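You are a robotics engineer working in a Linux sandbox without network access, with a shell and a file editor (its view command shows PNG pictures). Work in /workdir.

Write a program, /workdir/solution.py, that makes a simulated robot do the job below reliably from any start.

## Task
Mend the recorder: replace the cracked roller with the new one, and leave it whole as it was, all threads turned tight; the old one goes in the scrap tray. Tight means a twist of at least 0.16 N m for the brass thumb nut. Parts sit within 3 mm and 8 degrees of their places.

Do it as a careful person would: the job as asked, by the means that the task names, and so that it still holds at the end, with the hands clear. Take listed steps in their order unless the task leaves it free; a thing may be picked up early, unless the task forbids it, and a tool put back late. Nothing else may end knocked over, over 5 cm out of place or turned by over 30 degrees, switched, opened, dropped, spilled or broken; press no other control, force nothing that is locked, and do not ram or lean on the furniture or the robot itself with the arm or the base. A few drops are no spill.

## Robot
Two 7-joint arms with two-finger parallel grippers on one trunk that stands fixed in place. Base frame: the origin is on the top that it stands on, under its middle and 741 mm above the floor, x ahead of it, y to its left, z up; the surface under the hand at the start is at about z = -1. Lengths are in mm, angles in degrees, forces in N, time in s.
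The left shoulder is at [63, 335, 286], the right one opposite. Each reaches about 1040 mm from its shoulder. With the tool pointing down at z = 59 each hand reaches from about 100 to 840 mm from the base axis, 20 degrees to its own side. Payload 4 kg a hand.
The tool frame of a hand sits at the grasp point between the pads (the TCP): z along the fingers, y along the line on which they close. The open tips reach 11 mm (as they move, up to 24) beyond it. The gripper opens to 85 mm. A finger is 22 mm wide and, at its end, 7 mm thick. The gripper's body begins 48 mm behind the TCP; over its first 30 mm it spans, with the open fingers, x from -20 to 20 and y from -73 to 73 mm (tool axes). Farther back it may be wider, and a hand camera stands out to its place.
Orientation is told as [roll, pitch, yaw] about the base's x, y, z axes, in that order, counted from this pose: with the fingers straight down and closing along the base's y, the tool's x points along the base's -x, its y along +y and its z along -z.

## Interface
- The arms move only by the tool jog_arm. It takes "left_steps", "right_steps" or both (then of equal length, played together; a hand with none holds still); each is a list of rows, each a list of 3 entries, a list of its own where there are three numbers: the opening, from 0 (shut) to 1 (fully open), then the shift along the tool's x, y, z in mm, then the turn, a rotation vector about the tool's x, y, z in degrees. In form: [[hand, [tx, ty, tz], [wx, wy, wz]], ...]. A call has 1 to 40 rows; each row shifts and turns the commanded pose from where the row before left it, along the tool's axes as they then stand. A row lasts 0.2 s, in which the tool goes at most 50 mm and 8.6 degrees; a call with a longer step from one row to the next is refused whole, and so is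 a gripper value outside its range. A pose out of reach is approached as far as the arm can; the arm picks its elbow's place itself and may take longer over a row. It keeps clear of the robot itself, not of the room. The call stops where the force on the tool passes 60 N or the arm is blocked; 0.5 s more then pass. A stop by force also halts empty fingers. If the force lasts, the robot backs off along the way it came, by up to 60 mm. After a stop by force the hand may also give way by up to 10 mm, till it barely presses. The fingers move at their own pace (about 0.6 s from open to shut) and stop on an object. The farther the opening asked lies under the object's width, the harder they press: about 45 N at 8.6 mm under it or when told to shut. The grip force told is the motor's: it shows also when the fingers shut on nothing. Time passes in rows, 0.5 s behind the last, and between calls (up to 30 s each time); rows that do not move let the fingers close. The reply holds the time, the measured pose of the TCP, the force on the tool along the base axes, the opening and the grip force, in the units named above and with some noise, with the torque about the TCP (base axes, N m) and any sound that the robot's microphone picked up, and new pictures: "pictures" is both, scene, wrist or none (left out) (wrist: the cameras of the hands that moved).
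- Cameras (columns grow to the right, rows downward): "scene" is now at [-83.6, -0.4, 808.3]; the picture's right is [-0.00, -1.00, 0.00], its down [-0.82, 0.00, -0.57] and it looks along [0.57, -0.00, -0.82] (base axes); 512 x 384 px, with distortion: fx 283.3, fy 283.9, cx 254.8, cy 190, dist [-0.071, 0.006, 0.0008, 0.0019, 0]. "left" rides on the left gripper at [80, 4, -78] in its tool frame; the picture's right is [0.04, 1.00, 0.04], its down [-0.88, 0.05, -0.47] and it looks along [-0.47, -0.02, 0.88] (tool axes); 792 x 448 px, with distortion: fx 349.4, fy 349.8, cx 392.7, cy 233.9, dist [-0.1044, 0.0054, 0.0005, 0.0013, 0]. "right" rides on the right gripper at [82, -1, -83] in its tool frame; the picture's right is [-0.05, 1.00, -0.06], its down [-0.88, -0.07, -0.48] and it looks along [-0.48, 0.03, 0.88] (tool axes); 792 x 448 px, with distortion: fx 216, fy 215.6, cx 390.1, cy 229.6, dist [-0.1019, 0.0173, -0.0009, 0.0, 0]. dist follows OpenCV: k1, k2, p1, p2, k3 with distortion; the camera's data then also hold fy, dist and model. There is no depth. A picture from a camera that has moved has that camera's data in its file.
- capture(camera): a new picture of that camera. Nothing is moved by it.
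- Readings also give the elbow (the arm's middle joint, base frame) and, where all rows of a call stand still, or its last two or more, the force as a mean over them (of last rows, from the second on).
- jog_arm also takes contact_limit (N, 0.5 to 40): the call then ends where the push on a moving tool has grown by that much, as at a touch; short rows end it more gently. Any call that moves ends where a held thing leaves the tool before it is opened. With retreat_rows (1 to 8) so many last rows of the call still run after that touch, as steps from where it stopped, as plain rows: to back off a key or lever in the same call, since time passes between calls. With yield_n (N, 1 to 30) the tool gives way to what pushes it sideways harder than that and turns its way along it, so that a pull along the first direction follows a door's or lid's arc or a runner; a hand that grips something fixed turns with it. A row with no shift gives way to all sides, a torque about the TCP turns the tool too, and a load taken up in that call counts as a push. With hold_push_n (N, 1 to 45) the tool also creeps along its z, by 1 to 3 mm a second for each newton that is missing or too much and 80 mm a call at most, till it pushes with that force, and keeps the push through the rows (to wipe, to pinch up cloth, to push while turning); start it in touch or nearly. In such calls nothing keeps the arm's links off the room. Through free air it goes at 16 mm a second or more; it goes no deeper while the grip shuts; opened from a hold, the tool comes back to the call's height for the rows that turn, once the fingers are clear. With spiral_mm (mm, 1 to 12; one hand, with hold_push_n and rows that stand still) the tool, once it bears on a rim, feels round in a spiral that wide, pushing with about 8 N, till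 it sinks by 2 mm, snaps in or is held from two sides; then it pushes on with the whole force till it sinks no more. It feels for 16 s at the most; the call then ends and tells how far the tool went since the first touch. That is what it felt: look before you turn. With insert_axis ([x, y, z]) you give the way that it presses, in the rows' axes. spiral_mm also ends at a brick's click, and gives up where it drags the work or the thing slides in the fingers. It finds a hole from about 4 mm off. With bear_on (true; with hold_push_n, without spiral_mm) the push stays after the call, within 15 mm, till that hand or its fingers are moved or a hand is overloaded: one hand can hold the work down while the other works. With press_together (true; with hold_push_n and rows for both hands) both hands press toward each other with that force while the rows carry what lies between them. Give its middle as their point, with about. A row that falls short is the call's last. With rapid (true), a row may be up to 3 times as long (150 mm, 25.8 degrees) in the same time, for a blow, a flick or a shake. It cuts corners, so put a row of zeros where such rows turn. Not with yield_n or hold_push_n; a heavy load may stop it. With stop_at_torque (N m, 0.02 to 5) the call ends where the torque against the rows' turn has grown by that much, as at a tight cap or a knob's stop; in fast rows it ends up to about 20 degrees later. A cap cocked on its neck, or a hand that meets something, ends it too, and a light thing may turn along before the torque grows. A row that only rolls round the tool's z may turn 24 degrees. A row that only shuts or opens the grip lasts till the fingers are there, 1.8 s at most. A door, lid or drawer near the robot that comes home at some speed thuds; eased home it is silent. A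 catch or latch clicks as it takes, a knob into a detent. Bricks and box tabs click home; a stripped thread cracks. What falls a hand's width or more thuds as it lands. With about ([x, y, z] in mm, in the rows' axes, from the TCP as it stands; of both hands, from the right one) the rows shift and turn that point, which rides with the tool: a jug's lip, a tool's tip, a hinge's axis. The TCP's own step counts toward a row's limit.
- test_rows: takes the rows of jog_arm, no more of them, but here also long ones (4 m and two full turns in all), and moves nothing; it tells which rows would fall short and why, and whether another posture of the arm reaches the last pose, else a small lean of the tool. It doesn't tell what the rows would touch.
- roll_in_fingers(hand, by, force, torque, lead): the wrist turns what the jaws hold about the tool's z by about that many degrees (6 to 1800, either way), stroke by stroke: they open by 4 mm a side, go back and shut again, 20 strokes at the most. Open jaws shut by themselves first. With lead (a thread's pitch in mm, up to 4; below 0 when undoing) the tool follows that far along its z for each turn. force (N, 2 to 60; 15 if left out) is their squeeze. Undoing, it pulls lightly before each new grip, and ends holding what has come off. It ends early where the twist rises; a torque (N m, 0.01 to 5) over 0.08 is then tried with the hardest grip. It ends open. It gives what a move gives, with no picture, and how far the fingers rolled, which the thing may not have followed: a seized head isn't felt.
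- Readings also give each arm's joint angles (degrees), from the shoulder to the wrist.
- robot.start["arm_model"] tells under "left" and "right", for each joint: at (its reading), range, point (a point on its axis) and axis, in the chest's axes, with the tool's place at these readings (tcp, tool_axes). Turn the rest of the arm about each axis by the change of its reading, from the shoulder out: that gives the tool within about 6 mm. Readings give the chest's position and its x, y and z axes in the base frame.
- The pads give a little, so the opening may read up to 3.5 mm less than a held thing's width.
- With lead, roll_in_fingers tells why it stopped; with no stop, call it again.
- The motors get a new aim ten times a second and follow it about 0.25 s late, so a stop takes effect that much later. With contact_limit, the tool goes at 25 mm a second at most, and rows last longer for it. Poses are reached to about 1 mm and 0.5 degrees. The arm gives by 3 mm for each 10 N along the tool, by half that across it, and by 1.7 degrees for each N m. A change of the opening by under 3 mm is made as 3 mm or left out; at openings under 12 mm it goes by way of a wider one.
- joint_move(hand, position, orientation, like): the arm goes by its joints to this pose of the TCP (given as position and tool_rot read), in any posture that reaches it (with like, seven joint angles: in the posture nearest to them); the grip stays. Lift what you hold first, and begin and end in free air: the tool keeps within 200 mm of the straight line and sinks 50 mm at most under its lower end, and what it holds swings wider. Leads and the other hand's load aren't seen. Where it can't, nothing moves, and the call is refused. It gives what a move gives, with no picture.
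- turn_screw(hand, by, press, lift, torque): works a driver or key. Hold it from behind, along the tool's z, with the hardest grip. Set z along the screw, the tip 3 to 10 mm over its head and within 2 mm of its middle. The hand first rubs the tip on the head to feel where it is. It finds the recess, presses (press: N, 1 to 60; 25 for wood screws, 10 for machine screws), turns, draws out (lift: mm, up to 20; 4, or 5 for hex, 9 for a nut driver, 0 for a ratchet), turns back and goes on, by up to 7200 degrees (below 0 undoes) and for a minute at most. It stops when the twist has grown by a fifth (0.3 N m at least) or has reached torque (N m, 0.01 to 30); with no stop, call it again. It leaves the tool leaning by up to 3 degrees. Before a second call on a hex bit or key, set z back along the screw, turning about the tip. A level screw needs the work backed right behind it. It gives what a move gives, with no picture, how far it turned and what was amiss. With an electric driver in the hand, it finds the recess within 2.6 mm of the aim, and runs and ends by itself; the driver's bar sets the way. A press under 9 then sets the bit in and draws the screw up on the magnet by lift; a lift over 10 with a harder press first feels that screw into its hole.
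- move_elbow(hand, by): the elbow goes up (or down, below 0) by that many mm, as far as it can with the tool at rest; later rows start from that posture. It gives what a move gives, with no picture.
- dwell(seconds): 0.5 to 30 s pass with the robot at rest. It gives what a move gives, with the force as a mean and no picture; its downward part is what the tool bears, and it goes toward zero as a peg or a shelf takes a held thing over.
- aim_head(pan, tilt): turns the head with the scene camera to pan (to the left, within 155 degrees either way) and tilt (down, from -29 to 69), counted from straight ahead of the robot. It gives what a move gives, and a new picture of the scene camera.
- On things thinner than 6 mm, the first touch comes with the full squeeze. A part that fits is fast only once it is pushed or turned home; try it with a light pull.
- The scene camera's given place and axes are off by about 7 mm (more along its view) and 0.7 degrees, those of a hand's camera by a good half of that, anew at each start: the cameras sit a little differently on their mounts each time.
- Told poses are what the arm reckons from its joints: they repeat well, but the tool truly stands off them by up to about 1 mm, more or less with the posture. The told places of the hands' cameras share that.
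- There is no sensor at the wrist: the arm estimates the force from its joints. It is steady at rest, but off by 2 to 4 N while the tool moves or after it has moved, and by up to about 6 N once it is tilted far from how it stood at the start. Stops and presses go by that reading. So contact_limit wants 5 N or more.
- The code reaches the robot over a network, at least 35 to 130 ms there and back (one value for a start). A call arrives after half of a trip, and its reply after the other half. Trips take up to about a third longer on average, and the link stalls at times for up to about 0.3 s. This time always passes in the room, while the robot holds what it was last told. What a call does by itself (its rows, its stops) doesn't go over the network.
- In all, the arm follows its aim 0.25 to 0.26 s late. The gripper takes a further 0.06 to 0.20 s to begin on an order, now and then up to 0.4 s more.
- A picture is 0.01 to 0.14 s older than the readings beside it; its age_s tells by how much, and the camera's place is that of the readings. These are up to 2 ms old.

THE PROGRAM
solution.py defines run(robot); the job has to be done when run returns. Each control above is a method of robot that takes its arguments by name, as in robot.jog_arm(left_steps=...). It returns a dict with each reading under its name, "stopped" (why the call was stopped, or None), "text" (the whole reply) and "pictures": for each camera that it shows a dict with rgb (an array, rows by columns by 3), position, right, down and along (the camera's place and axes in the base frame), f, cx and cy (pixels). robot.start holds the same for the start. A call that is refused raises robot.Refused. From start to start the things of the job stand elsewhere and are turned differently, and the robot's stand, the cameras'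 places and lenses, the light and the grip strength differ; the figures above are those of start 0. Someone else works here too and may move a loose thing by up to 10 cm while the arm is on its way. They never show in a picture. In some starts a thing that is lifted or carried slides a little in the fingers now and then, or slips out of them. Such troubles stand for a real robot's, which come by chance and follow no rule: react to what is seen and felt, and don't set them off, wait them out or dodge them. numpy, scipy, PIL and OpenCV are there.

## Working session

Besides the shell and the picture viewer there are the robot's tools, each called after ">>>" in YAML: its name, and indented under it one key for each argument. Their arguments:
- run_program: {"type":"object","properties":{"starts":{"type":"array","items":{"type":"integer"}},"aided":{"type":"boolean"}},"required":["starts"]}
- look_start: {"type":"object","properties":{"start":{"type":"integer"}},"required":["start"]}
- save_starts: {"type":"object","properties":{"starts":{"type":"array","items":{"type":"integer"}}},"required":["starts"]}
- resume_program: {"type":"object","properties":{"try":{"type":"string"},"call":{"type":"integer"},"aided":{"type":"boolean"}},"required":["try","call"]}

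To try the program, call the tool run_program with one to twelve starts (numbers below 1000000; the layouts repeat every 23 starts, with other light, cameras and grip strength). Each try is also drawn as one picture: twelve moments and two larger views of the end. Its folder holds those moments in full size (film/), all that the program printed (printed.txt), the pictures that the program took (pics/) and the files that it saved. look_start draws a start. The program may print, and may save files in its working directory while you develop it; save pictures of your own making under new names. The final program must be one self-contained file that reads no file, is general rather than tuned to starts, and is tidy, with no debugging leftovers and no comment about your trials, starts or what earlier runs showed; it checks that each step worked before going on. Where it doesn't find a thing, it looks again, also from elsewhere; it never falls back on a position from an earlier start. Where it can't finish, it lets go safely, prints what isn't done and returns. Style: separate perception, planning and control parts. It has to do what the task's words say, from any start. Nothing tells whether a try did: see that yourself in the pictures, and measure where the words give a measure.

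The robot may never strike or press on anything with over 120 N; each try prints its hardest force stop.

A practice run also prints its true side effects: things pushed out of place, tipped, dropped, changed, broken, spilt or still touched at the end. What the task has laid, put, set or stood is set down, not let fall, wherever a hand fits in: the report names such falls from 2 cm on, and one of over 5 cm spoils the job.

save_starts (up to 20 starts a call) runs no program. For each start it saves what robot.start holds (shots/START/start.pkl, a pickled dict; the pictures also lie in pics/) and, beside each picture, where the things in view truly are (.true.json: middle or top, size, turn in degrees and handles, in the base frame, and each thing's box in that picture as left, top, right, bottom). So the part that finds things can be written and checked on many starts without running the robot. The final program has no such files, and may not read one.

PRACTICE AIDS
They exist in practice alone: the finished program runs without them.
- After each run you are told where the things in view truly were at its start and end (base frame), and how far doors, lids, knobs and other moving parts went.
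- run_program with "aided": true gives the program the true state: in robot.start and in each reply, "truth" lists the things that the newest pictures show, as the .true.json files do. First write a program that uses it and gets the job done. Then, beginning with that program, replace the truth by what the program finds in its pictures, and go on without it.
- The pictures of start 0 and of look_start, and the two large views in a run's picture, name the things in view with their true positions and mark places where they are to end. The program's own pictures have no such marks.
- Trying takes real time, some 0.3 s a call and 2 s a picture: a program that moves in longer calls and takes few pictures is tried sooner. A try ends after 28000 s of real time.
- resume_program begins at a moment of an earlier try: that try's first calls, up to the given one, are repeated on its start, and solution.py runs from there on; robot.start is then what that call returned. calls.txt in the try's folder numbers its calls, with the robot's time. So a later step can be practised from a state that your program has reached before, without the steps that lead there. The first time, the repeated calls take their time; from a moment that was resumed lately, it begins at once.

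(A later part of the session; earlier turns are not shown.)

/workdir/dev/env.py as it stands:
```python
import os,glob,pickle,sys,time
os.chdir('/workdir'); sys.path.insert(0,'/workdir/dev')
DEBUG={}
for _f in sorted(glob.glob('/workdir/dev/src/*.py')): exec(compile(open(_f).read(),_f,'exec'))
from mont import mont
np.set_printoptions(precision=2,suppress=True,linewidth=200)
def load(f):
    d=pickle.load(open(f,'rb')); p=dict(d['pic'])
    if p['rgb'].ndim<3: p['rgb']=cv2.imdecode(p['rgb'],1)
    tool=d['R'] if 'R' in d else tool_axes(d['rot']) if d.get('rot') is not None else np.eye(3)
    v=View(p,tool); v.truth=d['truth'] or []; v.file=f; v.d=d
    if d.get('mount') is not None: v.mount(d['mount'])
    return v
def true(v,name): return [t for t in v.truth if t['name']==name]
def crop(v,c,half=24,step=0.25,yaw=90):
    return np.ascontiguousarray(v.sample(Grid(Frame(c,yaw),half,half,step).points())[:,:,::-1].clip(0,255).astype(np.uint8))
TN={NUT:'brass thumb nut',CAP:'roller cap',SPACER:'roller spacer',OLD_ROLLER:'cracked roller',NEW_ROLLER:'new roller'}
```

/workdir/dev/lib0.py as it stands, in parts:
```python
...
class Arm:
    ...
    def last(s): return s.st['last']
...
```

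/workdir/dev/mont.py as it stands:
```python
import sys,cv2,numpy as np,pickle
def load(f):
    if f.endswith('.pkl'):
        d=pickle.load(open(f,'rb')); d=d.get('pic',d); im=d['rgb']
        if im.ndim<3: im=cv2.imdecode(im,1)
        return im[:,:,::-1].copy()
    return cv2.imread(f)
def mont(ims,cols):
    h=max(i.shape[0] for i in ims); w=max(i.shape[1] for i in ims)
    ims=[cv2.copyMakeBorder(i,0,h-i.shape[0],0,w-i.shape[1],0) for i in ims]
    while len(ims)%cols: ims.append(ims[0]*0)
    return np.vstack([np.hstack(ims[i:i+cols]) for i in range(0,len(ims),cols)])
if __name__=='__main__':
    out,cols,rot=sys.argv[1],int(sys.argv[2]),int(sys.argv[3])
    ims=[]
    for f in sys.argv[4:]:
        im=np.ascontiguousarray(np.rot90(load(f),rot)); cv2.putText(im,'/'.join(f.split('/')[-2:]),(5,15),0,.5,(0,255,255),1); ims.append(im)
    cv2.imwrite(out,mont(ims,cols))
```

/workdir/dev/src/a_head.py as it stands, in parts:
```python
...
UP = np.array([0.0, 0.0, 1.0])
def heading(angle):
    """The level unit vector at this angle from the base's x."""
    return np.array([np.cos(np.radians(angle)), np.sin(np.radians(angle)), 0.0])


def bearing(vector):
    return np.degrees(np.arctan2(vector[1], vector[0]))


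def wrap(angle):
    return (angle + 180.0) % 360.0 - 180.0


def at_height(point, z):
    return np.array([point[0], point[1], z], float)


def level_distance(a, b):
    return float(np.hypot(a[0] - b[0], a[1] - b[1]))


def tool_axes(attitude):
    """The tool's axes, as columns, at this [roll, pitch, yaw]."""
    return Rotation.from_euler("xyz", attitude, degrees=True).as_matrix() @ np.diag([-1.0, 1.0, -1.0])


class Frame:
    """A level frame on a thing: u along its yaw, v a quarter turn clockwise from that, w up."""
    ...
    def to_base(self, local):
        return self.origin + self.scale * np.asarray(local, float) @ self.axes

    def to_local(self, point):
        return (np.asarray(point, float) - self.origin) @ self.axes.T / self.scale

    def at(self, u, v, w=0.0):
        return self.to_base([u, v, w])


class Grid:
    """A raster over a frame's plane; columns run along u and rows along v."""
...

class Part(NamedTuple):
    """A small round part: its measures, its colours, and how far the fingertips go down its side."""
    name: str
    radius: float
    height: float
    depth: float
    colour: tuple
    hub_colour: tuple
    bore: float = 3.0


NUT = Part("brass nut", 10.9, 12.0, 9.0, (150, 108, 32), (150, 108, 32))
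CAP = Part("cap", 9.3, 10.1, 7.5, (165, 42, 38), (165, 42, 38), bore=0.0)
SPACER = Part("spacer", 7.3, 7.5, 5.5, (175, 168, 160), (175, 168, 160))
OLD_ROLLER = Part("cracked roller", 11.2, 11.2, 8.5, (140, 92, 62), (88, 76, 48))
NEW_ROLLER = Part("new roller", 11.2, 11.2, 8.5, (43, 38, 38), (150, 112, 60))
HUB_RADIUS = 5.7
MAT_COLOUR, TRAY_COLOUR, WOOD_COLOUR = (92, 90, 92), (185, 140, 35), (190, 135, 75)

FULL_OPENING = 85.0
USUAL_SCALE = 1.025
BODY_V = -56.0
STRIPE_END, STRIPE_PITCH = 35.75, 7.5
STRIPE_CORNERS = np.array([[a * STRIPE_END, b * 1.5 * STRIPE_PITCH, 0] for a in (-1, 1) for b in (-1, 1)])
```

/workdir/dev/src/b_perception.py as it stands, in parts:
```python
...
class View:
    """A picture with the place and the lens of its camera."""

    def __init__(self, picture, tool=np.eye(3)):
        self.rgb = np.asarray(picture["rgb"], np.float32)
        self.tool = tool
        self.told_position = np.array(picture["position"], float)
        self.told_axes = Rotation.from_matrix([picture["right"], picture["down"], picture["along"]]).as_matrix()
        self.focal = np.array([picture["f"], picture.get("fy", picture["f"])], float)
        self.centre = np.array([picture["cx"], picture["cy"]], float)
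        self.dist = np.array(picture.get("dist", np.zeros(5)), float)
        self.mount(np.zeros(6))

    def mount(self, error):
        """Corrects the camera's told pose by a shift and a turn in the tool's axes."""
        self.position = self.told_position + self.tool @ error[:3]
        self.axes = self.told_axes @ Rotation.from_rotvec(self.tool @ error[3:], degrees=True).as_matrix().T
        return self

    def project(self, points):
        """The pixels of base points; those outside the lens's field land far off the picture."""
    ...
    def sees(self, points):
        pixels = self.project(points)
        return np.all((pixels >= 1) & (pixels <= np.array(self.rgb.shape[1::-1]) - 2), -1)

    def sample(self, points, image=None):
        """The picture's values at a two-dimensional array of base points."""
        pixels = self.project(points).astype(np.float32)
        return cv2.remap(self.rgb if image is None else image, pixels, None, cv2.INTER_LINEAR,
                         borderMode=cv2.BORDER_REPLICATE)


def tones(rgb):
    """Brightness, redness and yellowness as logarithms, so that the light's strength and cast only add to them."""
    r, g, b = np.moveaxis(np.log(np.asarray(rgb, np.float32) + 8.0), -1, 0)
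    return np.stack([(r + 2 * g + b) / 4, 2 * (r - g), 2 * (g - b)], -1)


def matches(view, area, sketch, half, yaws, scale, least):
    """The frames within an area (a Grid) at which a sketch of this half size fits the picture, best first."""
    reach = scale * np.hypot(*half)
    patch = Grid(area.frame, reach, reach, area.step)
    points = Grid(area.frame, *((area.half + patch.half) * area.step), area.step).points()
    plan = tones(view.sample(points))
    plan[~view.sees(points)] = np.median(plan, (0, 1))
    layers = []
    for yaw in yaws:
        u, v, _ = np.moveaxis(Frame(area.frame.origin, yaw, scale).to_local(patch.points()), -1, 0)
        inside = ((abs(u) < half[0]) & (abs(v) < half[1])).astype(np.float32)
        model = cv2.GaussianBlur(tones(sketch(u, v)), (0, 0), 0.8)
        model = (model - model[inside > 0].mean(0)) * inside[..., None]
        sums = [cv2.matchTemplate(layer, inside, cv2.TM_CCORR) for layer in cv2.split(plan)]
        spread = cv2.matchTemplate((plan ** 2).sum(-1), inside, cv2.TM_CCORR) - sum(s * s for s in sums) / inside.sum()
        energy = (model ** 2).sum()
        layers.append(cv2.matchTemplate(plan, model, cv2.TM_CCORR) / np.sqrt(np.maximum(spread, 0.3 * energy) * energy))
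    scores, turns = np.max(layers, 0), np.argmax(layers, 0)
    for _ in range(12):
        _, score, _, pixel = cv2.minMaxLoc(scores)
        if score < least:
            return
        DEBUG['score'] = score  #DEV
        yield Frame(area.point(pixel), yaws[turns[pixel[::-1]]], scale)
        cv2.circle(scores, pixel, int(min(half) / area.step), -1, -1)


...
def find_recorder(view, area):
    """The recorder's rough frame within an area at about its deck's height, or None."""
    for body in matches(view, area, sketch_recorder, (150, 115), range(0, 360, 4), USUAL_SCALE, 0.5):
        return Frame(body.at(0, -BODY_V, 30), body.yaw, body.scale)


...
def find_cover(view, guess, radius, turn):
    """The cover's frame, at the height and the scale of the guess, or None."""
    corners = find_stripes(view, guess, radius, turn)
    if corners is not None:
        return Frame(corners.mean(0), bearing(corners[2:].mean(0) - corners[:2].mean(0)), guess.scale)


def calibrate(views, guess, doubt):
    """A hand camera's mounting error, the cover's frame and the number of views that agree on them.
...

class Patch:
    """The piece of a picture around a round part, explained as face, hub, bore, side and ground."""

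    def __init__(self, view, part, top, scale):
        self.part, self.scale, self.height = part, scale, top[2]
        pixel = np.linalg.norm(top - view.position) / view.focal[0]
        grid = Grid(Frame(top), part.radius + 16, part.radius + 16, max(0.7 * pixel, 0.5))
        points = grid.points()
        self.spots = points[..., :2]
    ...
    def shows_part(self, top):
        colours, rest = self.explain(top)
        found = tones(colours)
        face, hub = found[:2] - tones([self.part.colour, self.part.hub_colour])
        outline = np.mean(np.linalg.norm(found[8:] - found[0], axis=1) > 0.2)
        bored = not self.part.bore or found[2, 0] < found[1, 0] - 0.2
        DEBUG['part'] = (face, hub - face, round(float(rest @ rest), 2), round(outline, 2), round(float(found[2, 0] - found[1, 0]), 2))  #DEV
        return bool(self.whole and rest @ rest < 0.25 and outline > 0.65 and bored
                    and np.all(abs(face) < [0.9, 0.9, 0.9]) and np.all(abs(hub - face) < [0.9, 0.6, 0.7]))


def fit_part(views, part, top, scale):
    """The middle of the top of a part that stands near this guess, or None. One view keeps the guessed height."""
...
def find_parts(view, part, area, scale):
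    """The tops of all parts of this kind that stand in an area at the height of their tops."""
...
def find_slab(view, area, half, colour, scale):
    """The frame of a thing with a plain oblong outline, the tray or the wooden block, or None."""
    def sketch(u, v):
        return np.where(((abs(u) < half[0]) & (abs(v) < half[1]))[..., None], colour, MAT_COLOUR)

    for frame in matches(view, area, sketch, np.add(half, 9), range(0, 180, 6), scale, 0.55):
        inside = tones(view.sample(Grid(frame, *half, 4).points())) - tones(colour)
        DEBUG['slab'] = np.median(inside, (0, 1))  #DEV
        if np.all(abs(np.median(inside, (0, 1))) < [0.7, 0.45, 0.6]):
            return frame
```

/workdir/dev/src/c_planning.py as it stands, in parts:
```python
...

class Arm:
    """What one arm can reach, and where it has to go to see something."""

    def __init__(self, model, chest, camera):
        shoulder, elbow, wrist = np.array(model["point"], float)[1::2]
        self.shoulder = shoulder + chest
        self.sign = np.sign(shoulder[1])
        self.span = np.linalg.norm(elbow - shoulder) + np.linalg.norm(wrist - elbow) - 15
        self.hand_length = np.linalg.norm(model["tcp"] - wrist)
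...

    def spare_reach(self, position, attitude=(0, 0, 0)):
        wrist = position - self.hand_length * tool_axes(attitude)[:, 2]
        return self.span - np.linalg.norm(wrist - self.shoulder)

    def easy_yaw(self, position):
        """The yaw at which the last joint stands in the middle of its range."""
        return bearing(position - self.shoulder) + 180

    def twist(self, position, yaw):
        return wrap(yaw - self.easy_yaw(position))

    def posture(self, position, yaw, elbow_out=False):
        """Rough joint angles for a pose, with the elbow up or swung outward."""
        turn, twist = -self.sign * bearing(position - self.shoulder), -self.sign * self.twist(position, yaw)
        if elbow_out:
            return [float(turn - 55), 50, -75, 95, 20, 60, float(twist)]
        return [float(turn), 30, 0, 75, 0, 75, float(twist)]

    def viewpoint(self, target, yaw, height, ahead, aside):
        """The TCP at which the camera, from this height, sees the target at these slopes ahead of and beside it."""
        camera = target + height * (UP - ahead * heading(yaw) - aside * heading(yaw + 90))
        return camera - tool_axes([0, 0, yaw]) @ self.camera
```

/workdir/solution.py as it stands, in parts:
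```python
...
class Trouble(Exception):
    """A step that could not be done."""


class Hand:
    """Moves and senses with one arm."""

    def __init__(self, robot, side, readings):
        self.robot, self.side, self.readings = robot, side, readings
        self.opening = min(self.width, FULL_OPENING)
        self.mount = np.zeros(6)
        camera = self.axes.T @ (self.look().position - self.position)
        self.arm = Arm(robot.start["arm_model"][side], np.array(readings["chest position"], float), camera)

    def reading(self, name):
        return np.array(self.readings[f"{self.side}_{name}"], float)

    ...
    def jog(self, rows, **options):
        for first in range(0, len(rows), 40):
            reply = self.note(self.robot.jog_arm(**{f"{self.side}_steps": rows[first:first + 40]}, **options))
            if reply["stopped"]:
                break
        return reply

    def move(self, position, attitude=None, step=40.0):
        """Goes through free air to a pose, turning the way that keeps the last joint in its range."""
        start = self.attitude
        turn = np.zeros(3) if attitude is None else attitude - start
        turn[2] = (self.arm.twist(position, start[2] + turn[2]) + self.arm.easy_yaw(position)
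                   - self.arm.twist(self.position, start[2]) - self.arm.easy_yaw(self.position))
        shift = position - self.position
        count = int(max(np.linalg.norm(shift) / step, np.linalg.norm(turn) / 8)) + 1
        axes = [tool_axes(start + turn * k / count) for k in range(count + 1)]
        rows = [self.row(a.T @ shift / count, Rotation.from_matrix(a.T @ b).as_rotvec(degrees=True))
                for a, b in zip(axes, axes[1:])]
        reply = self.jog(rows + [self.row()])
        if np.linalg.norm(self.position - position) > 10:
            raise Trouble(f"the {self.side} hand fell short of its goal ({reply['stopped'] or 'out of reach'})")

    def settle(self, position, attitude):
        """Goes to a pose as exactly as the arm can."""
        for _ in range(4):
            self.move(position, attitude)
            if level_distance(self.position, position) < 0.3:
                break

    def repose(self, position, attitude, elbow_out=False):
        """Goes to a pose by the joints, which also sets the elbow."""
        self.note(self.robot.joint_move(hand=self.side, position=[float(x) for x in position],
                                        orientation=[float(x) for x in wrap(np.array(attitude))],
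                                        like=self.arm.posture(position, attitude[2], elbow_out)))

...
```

View /workdir/tmp/m.png

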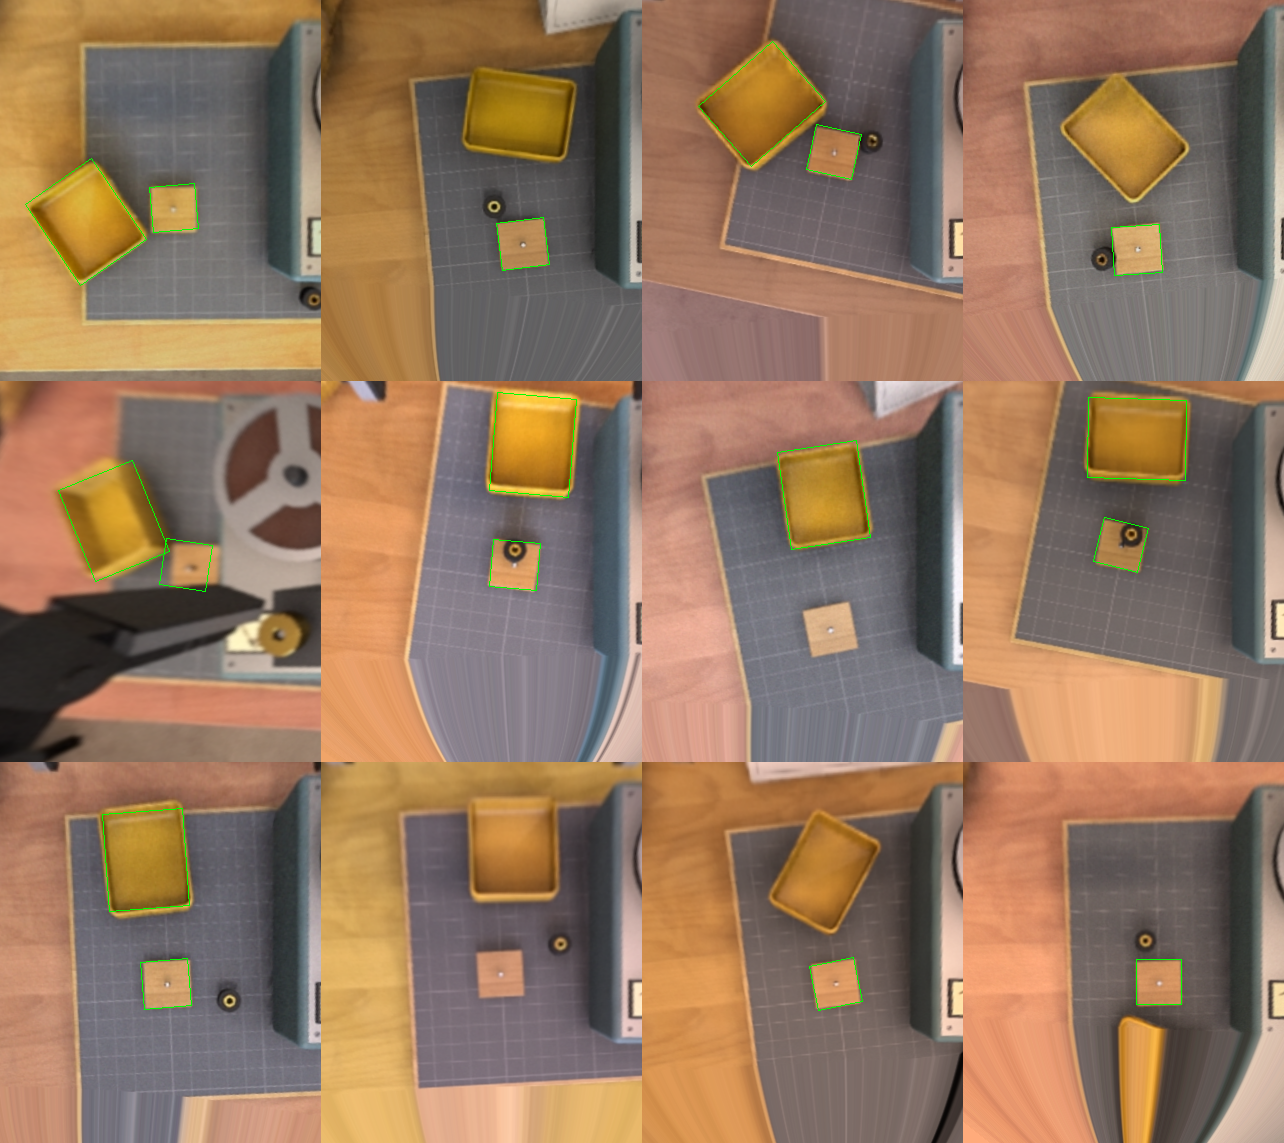

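```bash
cd /workdir && grep -n "23.5" runs/0*_start0/solution.py | head -5; python - <<'E'
import pickle
d=pickle.load(open('shots/0/start.pkl','rb')); print(d['arm_model']['left']['range'], d['arm_model']['right']['range']); print([k for k in d])
E
cat runs/019_start0/printed.txt | cut -c1-170; cat runs/023_start0/printed.txt | grep -v "  T " | cut -c1-150; python dev/cap2.py | head -30
```

```text
[[-175.0, 175.0], [-126.0, 126.0], [-175.0, 175.0], [2.0, 145.0], [-175.0, 175.0], [-117.0, 117.0], [-175.0, 175.0]] [[-175.0, 175.0], [-126.0, 126.0], [-175.0, 175.0], [2.0, 145.0], [-175.0, 175.0], [-117.0, 117.0], [-175.0, 175.0]]
['stopped', 'text', 'time_s', 'left_position', 'left_tool_rot', 'left_wrist_force', 'left_torque', 'left_grip_width', 'left_grasp_force', 'left_joint angles', 'left_elbow', 'right_position', 'right_tool_rot', 'right_wrist_force', 'right_torque', 'right_grip_width', 'right_grasp_force', 'right_joint angles', 'right_elbow', 'chest position', 'chest axes', 'head pan, tilt', 'pictures', 'arm_model']
 left t 449.6 p [578.1, 10.1, 239.9] r [0.2, 34.8, 97.1] F [0.4, 1.4, -0.3] T [-0.28, 0.14, -0.22] w 30.5 g 0.0 q7 50.8 
[-13.3, 46.5, -56.8, 80.9, 11.7, 48.0, 50.8] [352.1, 407.0, 579.1]
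at left t 459.6 p [577.5, 10.9, 123.5] r [0.1, 34.9, 97.0] F [0.1, 0.0, -0.2] T [0.01, 0.09, 0.05] w 30.5 g 0.0 q7 52.0 
at left t 460.4 p [577.7, 10.6, 124.1] r [0.0, 35.0, 97.0] F [0.2, 0.0, -0.2] T [0.01, 0.1, 0.04] w 30.5 g 0.1 q7 52.0 
[-12.2, 55.5, -52.4, 88.9, 17.4, 33.3, 52.0] [394.9, 411.1, 528.0]
 right t 468.8 p [545.4, -33.3, 142.5] r [29.9, -0.1, -38.1] F [-0.7, -1.5, 0.5] T [0.07, 0.06, 0.06] w 0.0 g 34.1 q7 127.8 
touch right t 474.3 p [547.6, -33.7, 112.6] r [30.0, -0.1, -38.2] F [-1.3, -1.0, 1.6] T [-0.02, 0.01, 0.18] w 0.0 g 34.3 q7 128.3 stopped in row 24 (right hand): the forc
press right t 475.2 p [547.6, -33.6, 112.6] r [30.1, -0.2, -38.2] F [-2.4, -1.2, 4.3] T [-0.03, -0.04, 0.19] w 0.0 g 34.4 q7 128.3 
press right t 476.1 p [547.5, -33.6, 112.5] r [30.3, -0.4, -38.2] F [-2.8, -1.9, 8.6] T [0.0, -0.07, 0.16] w 0.0 g 34.2 q7 128.3 
press right t 476.9 p [547.5, -33.7, 112.4] r [30.5, -0.4, -38.2] F [-3.8, -1.3, 11.3] T [-0.02, -0.13, 0.17] w 0.0 g 34.1 q7 128.4 
press right t 477.6 p [547.5, -33.7, 112.4] r [30.7, -0.2, -38.1] F [-4.9, -3.4, 16.0] T [0.01, -0.19, 0.18] w 0.0 g 34.3 q7 128.6 
press right t 478.4 p [547.4, -33.7, 112.3] r [30.9, -0.4, -38.1] F [-4.6, -3.7, 18.7] T [0.0, -0.17, 0.19] w 0.0 g 33.9 q7 128.5 
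press right t 479.3 p [547.4, -33.7, 112.2] r [31.1, -0.6, -38.2] F [-6.3, -4.9, 23.8] T [0.0, -0.23, 0.19] w 0.0 g 33.8 q7 128.5 
cap left t 480.7 p [577.6, 10.8, 125.5] r [-0.1, 35.0, 96.9] F [0.3, 0.0, -0.9] T [-0.07, 0.14, -0.07] w 18.5 g 44.7 q7 52.1 
pull left t 481.7 p [577.7, 10.8, 125.6] r [-0.1, 35.0, 96.9] F [1.7, -1.1, -5.2] T [-0.05, 0.1, -0.05] w 18.5 g 45.1 q7 52.0 
[-6.2, -4.7, 23.9]
pull left t 482.7 p [577.7, 10.8, 125.6] r [0.0, 34.8, 97.0] F [1.4, 0.1, -9.8] T [0.02, 0.12, -0.05] w 18.5 g 44.7 q7 51.9 
[-6.3, -4.7, 23.8]
pull left t 483.7 p [577.7, 10.7, 125.7] r [0.0, 34.7, 97.0] F [1.5, 1.1, -15.9] T [0.1, 0.14, -0.03] w 18.5 g 44.5 q7 51.8 
[-6.2, -4.5, 23.9]
pull left t 484.7 p [577.8, 10.7, 125.7] r [0.1, 34.5, 97.1] F [1.9, 0.8, -20.0] T [0.16, 0.14, -0.03] w 18.5 g 44.5 q7 51.7 
[-6.3, -4.7, 24.0]
pull left t 485.7 p [577.8, 10.7, 125.8] r [0.2, 34.4, 97.2] F [2.1, 0.1, -23.2] T [0.22, 0.15, -0.02] w 18.5 g 44.7 q7 51.6 
[-6.2, -4.6, 24.0]
pull left t 486.7 p [577.7, 10.3, 125.8] r [0.3, 34.2, 97.3] F [2.0, 1.4, -26.2] T [0.27, 0.13, -0.03] w 18.5 g 44.8 q7 51.4 
[-6.2, -4.6, 24.1]
pull left t 487.7 p [577.7, 10.2, 126.1] r [0.4, 34.1, 97.4] F [3.9, -1.3, -30.3] T [0.26, 0.17, -0.02] w 18.5 g 44.4 q7 51.3 
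[-6.3, -4.5, 24.3]
pull left t 489.5 p [577.3, 10.4, 139.3] r [0.0, 35.0, 97.0] F [1.3, -0.2, 0.3] T [0.04, 0.27, 0.01] w 18.5 g 44.5 q7 51.8 
[-5.5, -4.5, 24.1]
    ["left joints allow a turn about the tool's z of: [160.0, -280.0]", 'heard: pop']
     T roller cap [579.0, 0.0, 122.0] [19.0, 19.0, 10.0] 96.0 1 [117.0, 128.0]
     T reel tape recorder [522.0, -24.0, 70.0] [281.0, 216.0, 119.0] 97.0 0 [10.0, 129.0]
     T recorder project board [535.0, 0.0, 11.0] [656.0, 300.0, 24.0] 85.0 0 [-1.0, 23.0]
back left t 664.3 p [579.0, 0.3, 139.6] r [0.5, 0.1, -142.6] F [0.1, -0.2, 1.3] T [0.0, 0.1, -0.01] w 18.5 g 45.2 q7 -66.4 
down left t 668.0 p [579.5, 0.1, 132.8] r [0.0, 0.0, -143.0] F [-0.8, 0.6, 2.0] T [-0.13, 0.15, 0.08] w 18.5 g 45.0 q7 -66.1 stopped in row 15 (left h
push left t 669.1 p [579.0, 0.6, 132.8] r [0.3, 0.1, -143.0] F [-0.2, 0.0, 6.2] T [-0.07, 0.09, 0.04] w 18.5 g 45.4 q7 -66.0 
push left t 670.2 p [578.9, 0.4, 132.9] r [0.6, 0.2, -143.0] F [0.5, -0.7, 11.1] T [-0.13, 0.1, 0.07] w 18.5 g 44.6 q7 -66.0 
push left t 671.2 p [578.8, 0.4, 132.9] r [0.7, 0.2, -143.0] F [2.0, -0.3, 16.2] T [-0.11, 0.09, 0.07] w 18.5 g 44.6 q7 -66.0 
push left t 672.2 p [578.8, 0.5, 132.8] r [0.8, 0.2, -143.1] F [0.2, 0.0, 21.3] T [-0.11, 0.14, 0.07] w 18.5 g 44.6 q7 -65.9 
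push left t 673.2 p [578.7, 0.6, 132.7] r [1.1, 0.3, -143.1] F [-0.4, -0.1, 26.6] T [-0.11, 0.14, 0.07] w 18.5 g 44.4 q7 -65.8 
push left t 674.2 p [578.7, 0.7, 132.6] r [1.4, 0.4, -143.0] F [-0.6, 0.7, 32.0] T [-0.1, 0.17, 0.05] w 18.5 g 44.5 q7 -65.9 
push left t 675.2 p [578.7, 0.7, 131.8] r [1.8, 0.5, -143.0] F [1.5, -0.7, 35.1] T [-0.27, 0.06, 0.05] w 18.5 g 45.0 q7 -65.8 
   SOUND heard: snap
push left t 676.2 p [578.7, 0.8, 131.8] r [2.0, 0.6, -143.1] F [0.7, -0.4, 40.1] T [-0.27, 0.07, 0.04] w 18.5 g 44.6 q7 -65.7 
push left t 677.2 p [578.5, 0.8, 131.8] r [2.3, 0.7, -143.1] F [1.0, -1.0, 44.1] T [-0.33, 0.04, 0.15] w 18.5 g 44.8 q7 -65.7 
back left t 678.7 p [579.6, 0.1, 131.7] r [-0.1, -0.2, -143.0] F [-2.9, 0.6, -0.2] T [-0.26, -0.12, 0.12] w 18.5 g 45.0 q7 -65.9 
pull left t 679.5 p [579.7, -0.0, 131.7] r [-0.4, -0.2, -143.0] F [-4.7, 1.9, -4.0] T [-0.19, -0.12, 0.09] w 18.5 g 44.9 q7 -66.0 
pull left t 680.3 p [579.9, 0.1, 131.8] r [-0.5, -0.2, -143.1] F [-3.2, 0.9, -9.4] T [-0.21, -0.14, 0.09] w 18.5 g 44.5 q7 -66.0 
pull left t 681.1 p [580.0, 0.1, 131.8] r [-0.7, -0.3, -143.0] F [-4.6, 2.3, -13.2] T [-0.29, -0.17, 0.06] w 18.5 g 45.1 q7 -66.0 
pull left t 681.9 p [579.9, -0.2, 132.0] r [-0.9, -0.4, -143.0] F [-5.6, 3.3, -14.9] T [-0.31, -0.17, 0.09] w 18.5 g 44.8 q7 -66.1 
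relaxed left t 682.7 p [579.6, 0.0, 132.1] r [-0.1, -0.1, -143.0] F [-2.4, 0.8, -2.5] T [-0.19, -0.05, 0.05] w 18.5 g 44.9 q7 -66.0 
[[-175.0, 175.0], [-126.0, 126.0], [-175.0, 175.0], [2.0, 145.0], [-175.0, 175.0], [-117.0, 117.0], [-175.0, 175.0]]
0 C [579. -16.] 97.0 S 613 613 nutR 660 586 nutL 590 630 new (686, 455, 0) tray 757 421  L 42/q-60/j2/z497 53/q-60/j2/z450  R 40/q-80/j2/z393 47/q-100/j2/z243
1 C [550. 172.] 86.0 S 509 715 nutR 529 663 nutL 502 744 new (619, 693, 0) tray 669 500  L 50/q-100/j5/z300 54/q-50/j5/z472  R 26/q-70/j2/z431 34/q-80/j2/z343
2 C [546.  39.] 95.0 S 556 619 nutR 599 583 nutL 536 641 new (691, 471, 0) tray 620 374  L 58/q-60/j2/z514 63/q-50/j2/z498  R 43/q-80/j2/z401 48/q-70/j3/z395
3 C [576.  57.] 103.0 S 572 652 nutR 619 625 nutL 549 669 new (731, 521, 0) tray 683 427  L 55/q-60/j2/z515 60/q-50/j2/z502  R 30/q-80/j2/z382 36/q-90/j2/z291
4 C [564. -94.] 86.0 S 649 564 nutR 692 531 nutL 629 584 new (799, 506, 0) tray 779 356  L 35/q-80/j2/z393 44/q-80/j3/z341  R 57/q-70/j6/z463 57/q-50/j2/z488
5 C [561.   0.] 84.0 S 592 610 nutR 626 567 nutL 577 635 new (665, 472, 0) tray 637 367  L 47/q-80/j2/z400 51/q-110/j3/z191  R 44/q-60/j2/z500 53/q-60/j3/z453
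6 C [558. -38.] 79.0 S 612 588 nutR 644 543 nutL 598 613 new (714, 635, 0) tray 809 449  L 39/q-80/j2/z392 47/q-80/j3/z339  R 48/q-60/j6/z514 56/q-50/j2/z502
7 C [548. 161.] 102.0 S 506 702 nutR 545 665 nutL 489 724 new (714, 561, 0) tray 596 436  L 74/q-60/j3/z526 70/q-50/j3/z505  R 24/q-80/j2/z378 30/q-80/j2/z333
8 C [569.  24.] 85.0 S 586 631 nutR 619 587 nutL 572 655 new None tray 650 405  L 47/q-80/j2/z400 51/q-110/j3/z192  R 41/q-70/j6/z452 48/q-60/j2/z447
9 C [570.  32.] 90.0 S 582 635 nutR 619 596 nutL 565 658 new (702, 485, 0) tray 789 615  L 50/q-70/j2/z453 55/q-60/j3/z442  R 40/q-80/j2/z399 47/q-70/j3/z395
10 C [572. -14.] 85.0 S 609 611 nutR 644 571 nutL 592 635 new (813, 506, 0) tray 670 387  L 42/q-80/j2/z397 49/q-70/j3/z389  R 45/q-70/j6/z456 52/q-60/j2/z448
11 C [566. -30.] 86.0 S 612 597 nutR 651 559 nutL 595 620 new (733, 516, 0) tray 732 374  L 43/q-80/j2/z399 48/q-70/j3/z392  R 47/q-70/j6/z458 54/q-60/j3/z450
12 C [572.  -1.] 83.0 S 602 619 nutR 635 575 nutL 588 644 new (745, 472, 0) tray 664 395  L 42/q-80/j2/z395 49/q-70/j2/z387  R 41/q-60/j2/z497 51/q-60/j2/z451
13 C [552.  78.] 94.0 S 543 649 nutR 582 610 nutL 526 672 new (745, 592, 0) tray 802 548  L 60/q-60/j2/z511 64/q-50/j2/z494  R 36/q-80/j2/z396 44/q-70/j2/z391
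14 C [544.  76.] 109.0 S 534 638 nutR 586 615 nutL 508 653 new (651, 510, 16) tray 738 477  L 63/q-50/j2/z573 60/q-60/j3/z481  R 32/q-80/j2/z383 37/q-80/j2/z333
15 C [517.  -5.] 87.0 S 558 571 nutR 598 529 nutL 539 596 new (712, 620, 0) tray 667 389  L 56/q-60/j2/z509 61/q-50/j2/z493  R 55/q-60/j2/z516 61/q-50/j2/z502
16 C [540. -42.] 87.0 S 598 569 nutR 640 531 nutL 578 591 new (832, 500, 16) tray 740 381  L 48/q-70/j2/z454 54/q-60/j3/z445  R 54/q-60/j2/z510 59/q-50/j2/z496
17 C [571. -54.] 90.0 S 629 588 nutR 673 556 nutL 609 607 new (782, 551, 0) tray 695 356  L 41/q-80/j2/z400 47/q-70/j3/z395  R 48/q-70/j2/z452 54/q-60/j3/z442
18 C [610. 156.] 86.0 S 571 746 nutR 590 697 nutL 564 773 new None tray 654 481  L 42/q-80/j5/z390 46/q-80/j5/z335  R 20/q-70/j2/z412 26/q-80/j2/z335
19 C [575. 143.] 78.0 S 544 714 nutR 557 657 nutL 541 744 new (699, 619, 0) tray 692 515  L 42/q-110/j2/z255 45/q-60/j5/z413  R 27/q-70/j2/z437 36/q-80/j2/z346
20 C [537. -73.] 79.0 S 617 552 nutR 653 509 nutL 600 577 new (785, 527, 0) tray 746 349  L 40/q-80/j2/z395 47/q-70/j2/z388  R 56/q-50/j2/z558 67/q-50/j3/z510
21 C [534. -48.] 95.0 S 595 559 nutR 645 530 nutL 571 577 new (791, 570, 0) tray 747 370  L 49/q-60/j2/z510 54/q-60/j3/z461  R 58/q-70/j2/z460 56/q-50/j2/z484
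22 C [568. -49.] 75.0 S 628 592 nutR 656 544 nutL 616 618 new None tray 681 349  L 33/q-80/j2/z383 38/q-80/j2/z333  R 45/q-50/j2/z548 55/q-50/j2/z504
```

```bash
cd /workdir && python - <<'E'
s=open('dev/src/a_head.py').read()
s=s[:s.index('class Part(NamedTuple)')]
s+='''class Part(NamedTuple):
    """A part of the recorder. Measures are in mm at scale 1, places in the recorder's frame."""
    name: str
    radius: float
    height: float
    depth: float  # how far the fingertips go down its side
    seat: tuple  # the middle of its top when it is fitted
    post: float  # the top of the spindle or stud that it goes on
    colour: tuple = None
    hub_colour: tuple = None
    bore: float = 3.0
    stretch: float = 0.0  # by how much each end lies beyond the radius


# The recorder's frame lies in the middle of the cover's top: u toward the keys, v away from the reels.
BRASS, RED, WHITE = (150, 108, 32), (165, 42, 38), (175, 168, 160)
LEFT_NUT = Part("left nut", 10.9, 12.0, 9.0, (52.4, 0.0, 12.2), 9.3, BRASS, BRASS)
RIGHT_NUT = LEFT_NUT._replace(name="right nut", seat=(-52.4, 0.0, 12.2))
COVER = Part("cover", 22.5, 39.4, 19.0, (0.0, 0.0, 0.0), 9.3, stretch=50.0)
CAP = Part("cap", 9.3, 10.1, 7.5, (16.3, 2.0, -5.8), -10.4, RED, RED, bore=0.0)
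SPACER = Part("spacer", 7.3, 7.5, 5.5, (16.3, 2.0, -16.0), -10.4, WHITE, WHITE)
OLD_ROLLER = Part("cracked roller", 11.2, 11.2, 8.5, (16.3, 2.0, -23.5), -10.4, (140, 92, 62), (88, 72, 48))
NEW_ROLLER = OLD_ROLLER._replace(name="new roller", colour=(43, 38, 38), hub_colour=(150, 112, 60))
NUTS = (LEFT_NUT, RIGHT_NUT)
HUB_RADIUS = 5.7

USUAL_SCALE = 1.025
MAT_W, DECK_W, BODY_V = -109.7, -39.4, -56.0
STRIPE_END, STRIPE_PITCH = 35.75, 7.5
STRIPE_CORNERS = np.array([[a * STRIPE_END, b * 1.5 * STRIPE_PITCH, 0] for a in (-1, 1) for b in (-1, 1)])
DECK_MARKS = np.array([[-111.0, 15.0, -37.0], [111.0, 15.0, -32.0]])  # the meter and the keys
TRAY_HALF, TRAY_HEIGHT, TRAY_FLOOR = (49.0, 40.0), 23.0, 4.0
BLOCK_HALF, BLOCK_HEIGHT, PIN_HEIGHT = (22.5, 22.5), 6.0, 14.0
MAT_COLOUR, TRAY_COLOUR, WOOD_COLOUR = (92, 90, 92), (185, 135, 42), (195, 140, 88)

FULL_OPENING = 85.0


'''
open('dev/src/a_head.py','w').write(s)

s=open('dev/src/b_perception.py').read()
s=s.replace('''def matches(view''','''def resembles(rgb, colour):
    """Whether a seen colour can be this one, under another light and with another saturation."""
    seen, model = tones(rgb), tones(colour)
    gain = np.clip(seen[..., 1:] @ model[1:] / (model[1:] @ model[1:]), 0.55, 1.6)
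    return (abs(seen[..., 0] - model[0]) < 0.9) & (np.linalg.norm(seen[..., 1:] - gain[..., None] * model[1:], axis=-1) < 0.5)


def matches(view''')
s=s.replace('''                    and np.all(abs(face) < [0.9, 0.9, 0.9]) and''','''                    and resembles(colours[0], self.part.colour) and''')
s=s.replace('''        inside = tones(view.sample(Grid(frame, *half, 4).points())) - tones(colour)
        DEBUG['slab'] = np.median(inside, (0, 1))  #DEV
        if np.all(abs(np.median(inside, (0, 1))) < [0.7, 0.45, 0.6]):
''','''        inside = Grid(frame, *half, 4).points()
        if view.sees(inside).all() and resembles(np.median(view.sample(inside), (0, 1)), colour):
''')
s=s.replace("def __init__(self, picture, tool=np.eye(3)):","def __init__(self, picture, tool=np.eye(3), bias=0.0):").replace('np.array(picture["position"], float)\n','np.array(picture["position"], float) - bias\n')
s=s.replace('''class Patch:''','''def follow_recorder(view, guess, first_view, first_frame):
    """The recorder's frame, from where the meter and the keys now are against an earlier view of them, or None."""
    def find(mark):
        def sketch(u, v):
            return first_view.sample(first_frame.to_base(np.dstack([u, v, 0 * u]) + mark))
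        area = Grid(Frame(guess.to_base(mark), guess.yaw), 18, 18, 0.25)
        return next(matches(view, area, sketch, (20, 20), [guess.yaw], guess.scale, 0.75), None)

    meter, keys = map(find, DECK_MARKS)
    if meter and keys and abs(level_distance(meter.origin, keys.origin) - level_distance(*guess.to_base(DECK_MARKS))) < 2:
        middle = Frame((meter.origin + keys.origin) / 2, bearing(keys.origin - meter.origin), guess.scale)
        return Frame(middle.to_base(-DECK_MARKS.mean(0)), middle.yaw, middle.scale)


class Patch:''')
open('dev/src/b_perception.py','w').write(s)

s=open('dev/src/c_planning.py').read().rstrip()+'\n'
s=s.replace('''class Arm:''','''class Pose(NamedTuple):
    position: np.ndarray
    attitude: tuple

    def raised(self, by):
        return Pose(self.position + by * UP, self.attitude)


def tip_length(opening):
    """How far the fingertips reach beyond the TCP."""
    return np.interp(opening, [0, 14, 22, 32, 45, 60, 85], [24.0, 24.4, 24.1, 23.3, 21.9, 18.9, 11.1])


def hand_outline(pose, opening):
    """Points on the fingers, the gripper's body and the camera."""
    inner = opening / 2
    profile = [(11, inner, 0), (11, inner + 7, 0), (11, inner + 14, 8), (11, inner + 16, 32), (20, inner + 32, 50),
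               (20, 72, 80), (38, 45, 110)]
    points = [(x * half_x, side * y, up) for a, b in zip(profile, profile[1:]) for half_x, y, up in np.linspace(a, b, 4)
              for x in np.linspace(-1, 1, 7) for side in (-1, 1)]
    points += [(x, y, 88) for x in (60, 85, 110) for y in (-25, 0, 25)]
    return pose.position + (np.array(points) * [1, 1, -1] + tip_length(opening) * UP) @ tool_axes(pose.attitude).T


class Arm:''')
a=s.index('    def spare_reach'); b=s.index('    def easy_yaw')
s=s[:a]+'''    def spare_reach(self, position, attitude=(0, 0, 0)):
        wrist = position - self.hand_length * tool_axes(attitude)[:, 2]
        return self.span - np.linalg.norm(wrist - self.shoulder)

    def reaches(self, pose):
        return self.spare_reach(*pose) > 0 and abs(self.twist(pose.position, pose.attitude[2])) < 140

'''+s[b:]
s=s[:s.index('    def viewpoint')]
s+='''    def viewpoint(self, target, yaw, height, ahead=0.25, aside=0.0):
        """The pose in which the camera, from this height, sees the target at these slopes ahead of and beside it."""
        camera = target + height * (UP - ahead * heading(yaw) - aside * heading(yaw + 90))
        return Pose(camera - tool_axes([0, 0, yaw]) @ self.camera, (0, 0, yaw))

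    def overview(self, target, distance):
        """A pose in which the camera is aimed at the target, as steeply as the arm's reach allows."""
        yaw = self.easy_yaw(target)
        for slant in range(-5, 60, 5):
            attitude = (0, 25 + slant, yaw)
            camera = target + distance * (np.cos(np.radians(slant)) * UP + np.sin(np.radians(slant)) * heading(yaw))
            pose = Pose(camera - tool_axes(attitude) @ self.camera, attitude)
            if self.spare_reach(*pose) > 10:
                return pose


class Solid(NamedTuple):
    """An upright block with rounded corners; its frame lies in the middle of its top."""
    frame: Frame
    half: tuple = (0.0, 0.0)
    rounding: float = 0.0

    def gaps(self, points):
        local = self.frame.to_local(points)
        level = np.linalg.norm(np.maximum(abs(local[..., :2]) - self.half, 0), axis=-1) - self.rounding
        return np.maximum(level, local[..., 2])


class Bench:
    """What is known about where things are."""

    BUILT_IN = [((0, BODY_V, DECK_W), (138, 105), 3),  # case
                ((70, -98, -23), (0, 0), 60), ((-70, -98, -23), (0, 0), 60),  # reels
                ((102, 15, -29), (25, 15), 1),  # keys
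                ((-25, -8, -24), (12, 5), 2), ((16, -14, -22), (0, 0), 2),  # heads and capstan
                *(((*part.seat[:2], part.post), (0, 0), 3) for part in (*NUTS, CAP))]

    def __init__(self, recorder):
        self.recorder = recorder
        self.fitted = {*NUTS, COVER, CAP, SPACER, OLD_ROLLER}
        self.loose = {}
        self.tray = self.block = None
        self.mat = Grid(Frame(recorder.at(0, -20, MAT_W), recorder.yaw), 420, 220, 4)
        self.bare = np.zeros(self.mat.u.shape, bool)

    scale = property(lambda self: self.recorder.scale)
    mat_z = property(lambda self: self.recorder.at(0, 0, MAT_W)[2])
    safe_z = property(lambda self: self.recorder.at(0, 0, 62)[2])

    def seat(self, part):
        return Frame(self.recorder.to_base(part.seat), self.recorder.yaw, self.scale)

    def place(self, part):
        return self.seat(part) if part in self.fitted else self.loose.get(part)

    def standing(self, part, point, yaw=None):
        """The frame that a part has when it stands on the mat at this point."""
        top = at_height(point, self.mat_z + part.height * self.scale)
        return Frame(top, self.recorder.yaw if yaw is None else yaw, self.scale)

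    def solids(self, but=None):
        solids = [Solid(Frame(self.recorder.to_base(top), self.recorder.yaw, self.scale), *shape)
                  for top, *shape in self.BUILT_IN]
        solids += [Solid(self.place(part), (part.stretch, 0), part.radius) for part in {*self.fitted, *self.loose} - {but}]
        for frame, half, height in ((self.tray, np.add(TRAY_HALF, 3), TRAY_HEIGHT), (self.block, BLOCK_HALF, BLOCK_HEIGHT),
                                    (self.block, (1, 1), PIN_HEIGHT)):
            if frame:
                solids.append(Solid(Frame(at_height(frame.origin, self.mat_z + height), frame.yaw, frame.scale), half, 1))
        return solids

    def gaps(self, points, but=None):
        return np.min([solid.gaps(points) for solid in self.solids(but)], 0)

    def room(self, pose, opening, but=None):
        """The least gap between the hand and the things around it."""
        return self.gaps(hand_outline(pose, opening), but).min()

    def in_sight(self, eye, points):
        """Whether the recorder's case leaves points at the height of the mat visible."""
        share = (self.recorder.at(0, 0, DECK_W)[2] - points[..., 2:]) / (eye[2] - points[..., 2:])
        case = self.solids()[0]
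        return (case.gaps(points) > 0) & (case.gaps(points + 0.99 * share * (eye - points)) > 0)

    def map_mat(self, view):
        points = self.mat.points()
        near = np.linalg.norm(points - view.position, axis=-1) < 1.5 * (view.position[2] - self.mat_z)
        self.bare |= (resembles(view.sample(points), MAT_COLOUR) & view.sees(points) & near
                      & self.in_sight(view.position, points))

    def opening(self, part):
        return 2 * part.radius * self.scale + (18 if part is COVER else 10)

    def grasp(self, part, top, yaw):
        """The upright pose that holds a part with its top here."""
        return Pose(top + (tip_length(2 * part.radius) - part.depth * self.scale) * UP, (0, 0, yaw))

    def seat_grasp(self, part):
        return self.grasp(part, self.seat(part).origin, self.recorder.yaw + (0 if part is COVER else 120))

    def can_work(self, arm, point):
        return arm.spare_reach(at_height(point, self.safe_z)) > 0

    def best_grasp(self, arm, part):
        """The grasp on a loose part that leaves the hand most room and the camera a view, or None."""
        place, opening = self.loose[part], self.opening(part)

        def merit(pose, lifted):
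            eye = pose.position + tool_axes(pose.attitude) @ arm.camera + 35 * UP
            rim = place.origin + (part.radius + 3) * np.array([heading(angle) for angle in range(0, 360, 45)])
            hidden = place.origin[2] < self.mat_z + 40 and not self.in_sight(eye, rim).all()
            room = self.room(pose, opening, part)
            if room > 0.5 and arm.reaches(pose):
                return min(room, 5) - 0.8 * lifted - 3 * hidden - abs(arm.twist(pose.position, pose.attitude[2])) / 200
            return -np.inf

        options = [(self.grasp(part, place.origin, yaw).raised(lifted), lifted)
                   for yaw in ([place.yaw] if part is COVER else range(0, 360, 10)) for lifted in (0, 2, 4)]
        best = max(options, key=lambda option: merit(*option))
        return best[0] if np.isfinite(merit(*best)) else None

    def free_place(self, part, arms, grasp_at=None):
        """The nearest place on the bare mat where these arms can set the part down and take it up again, or None."""
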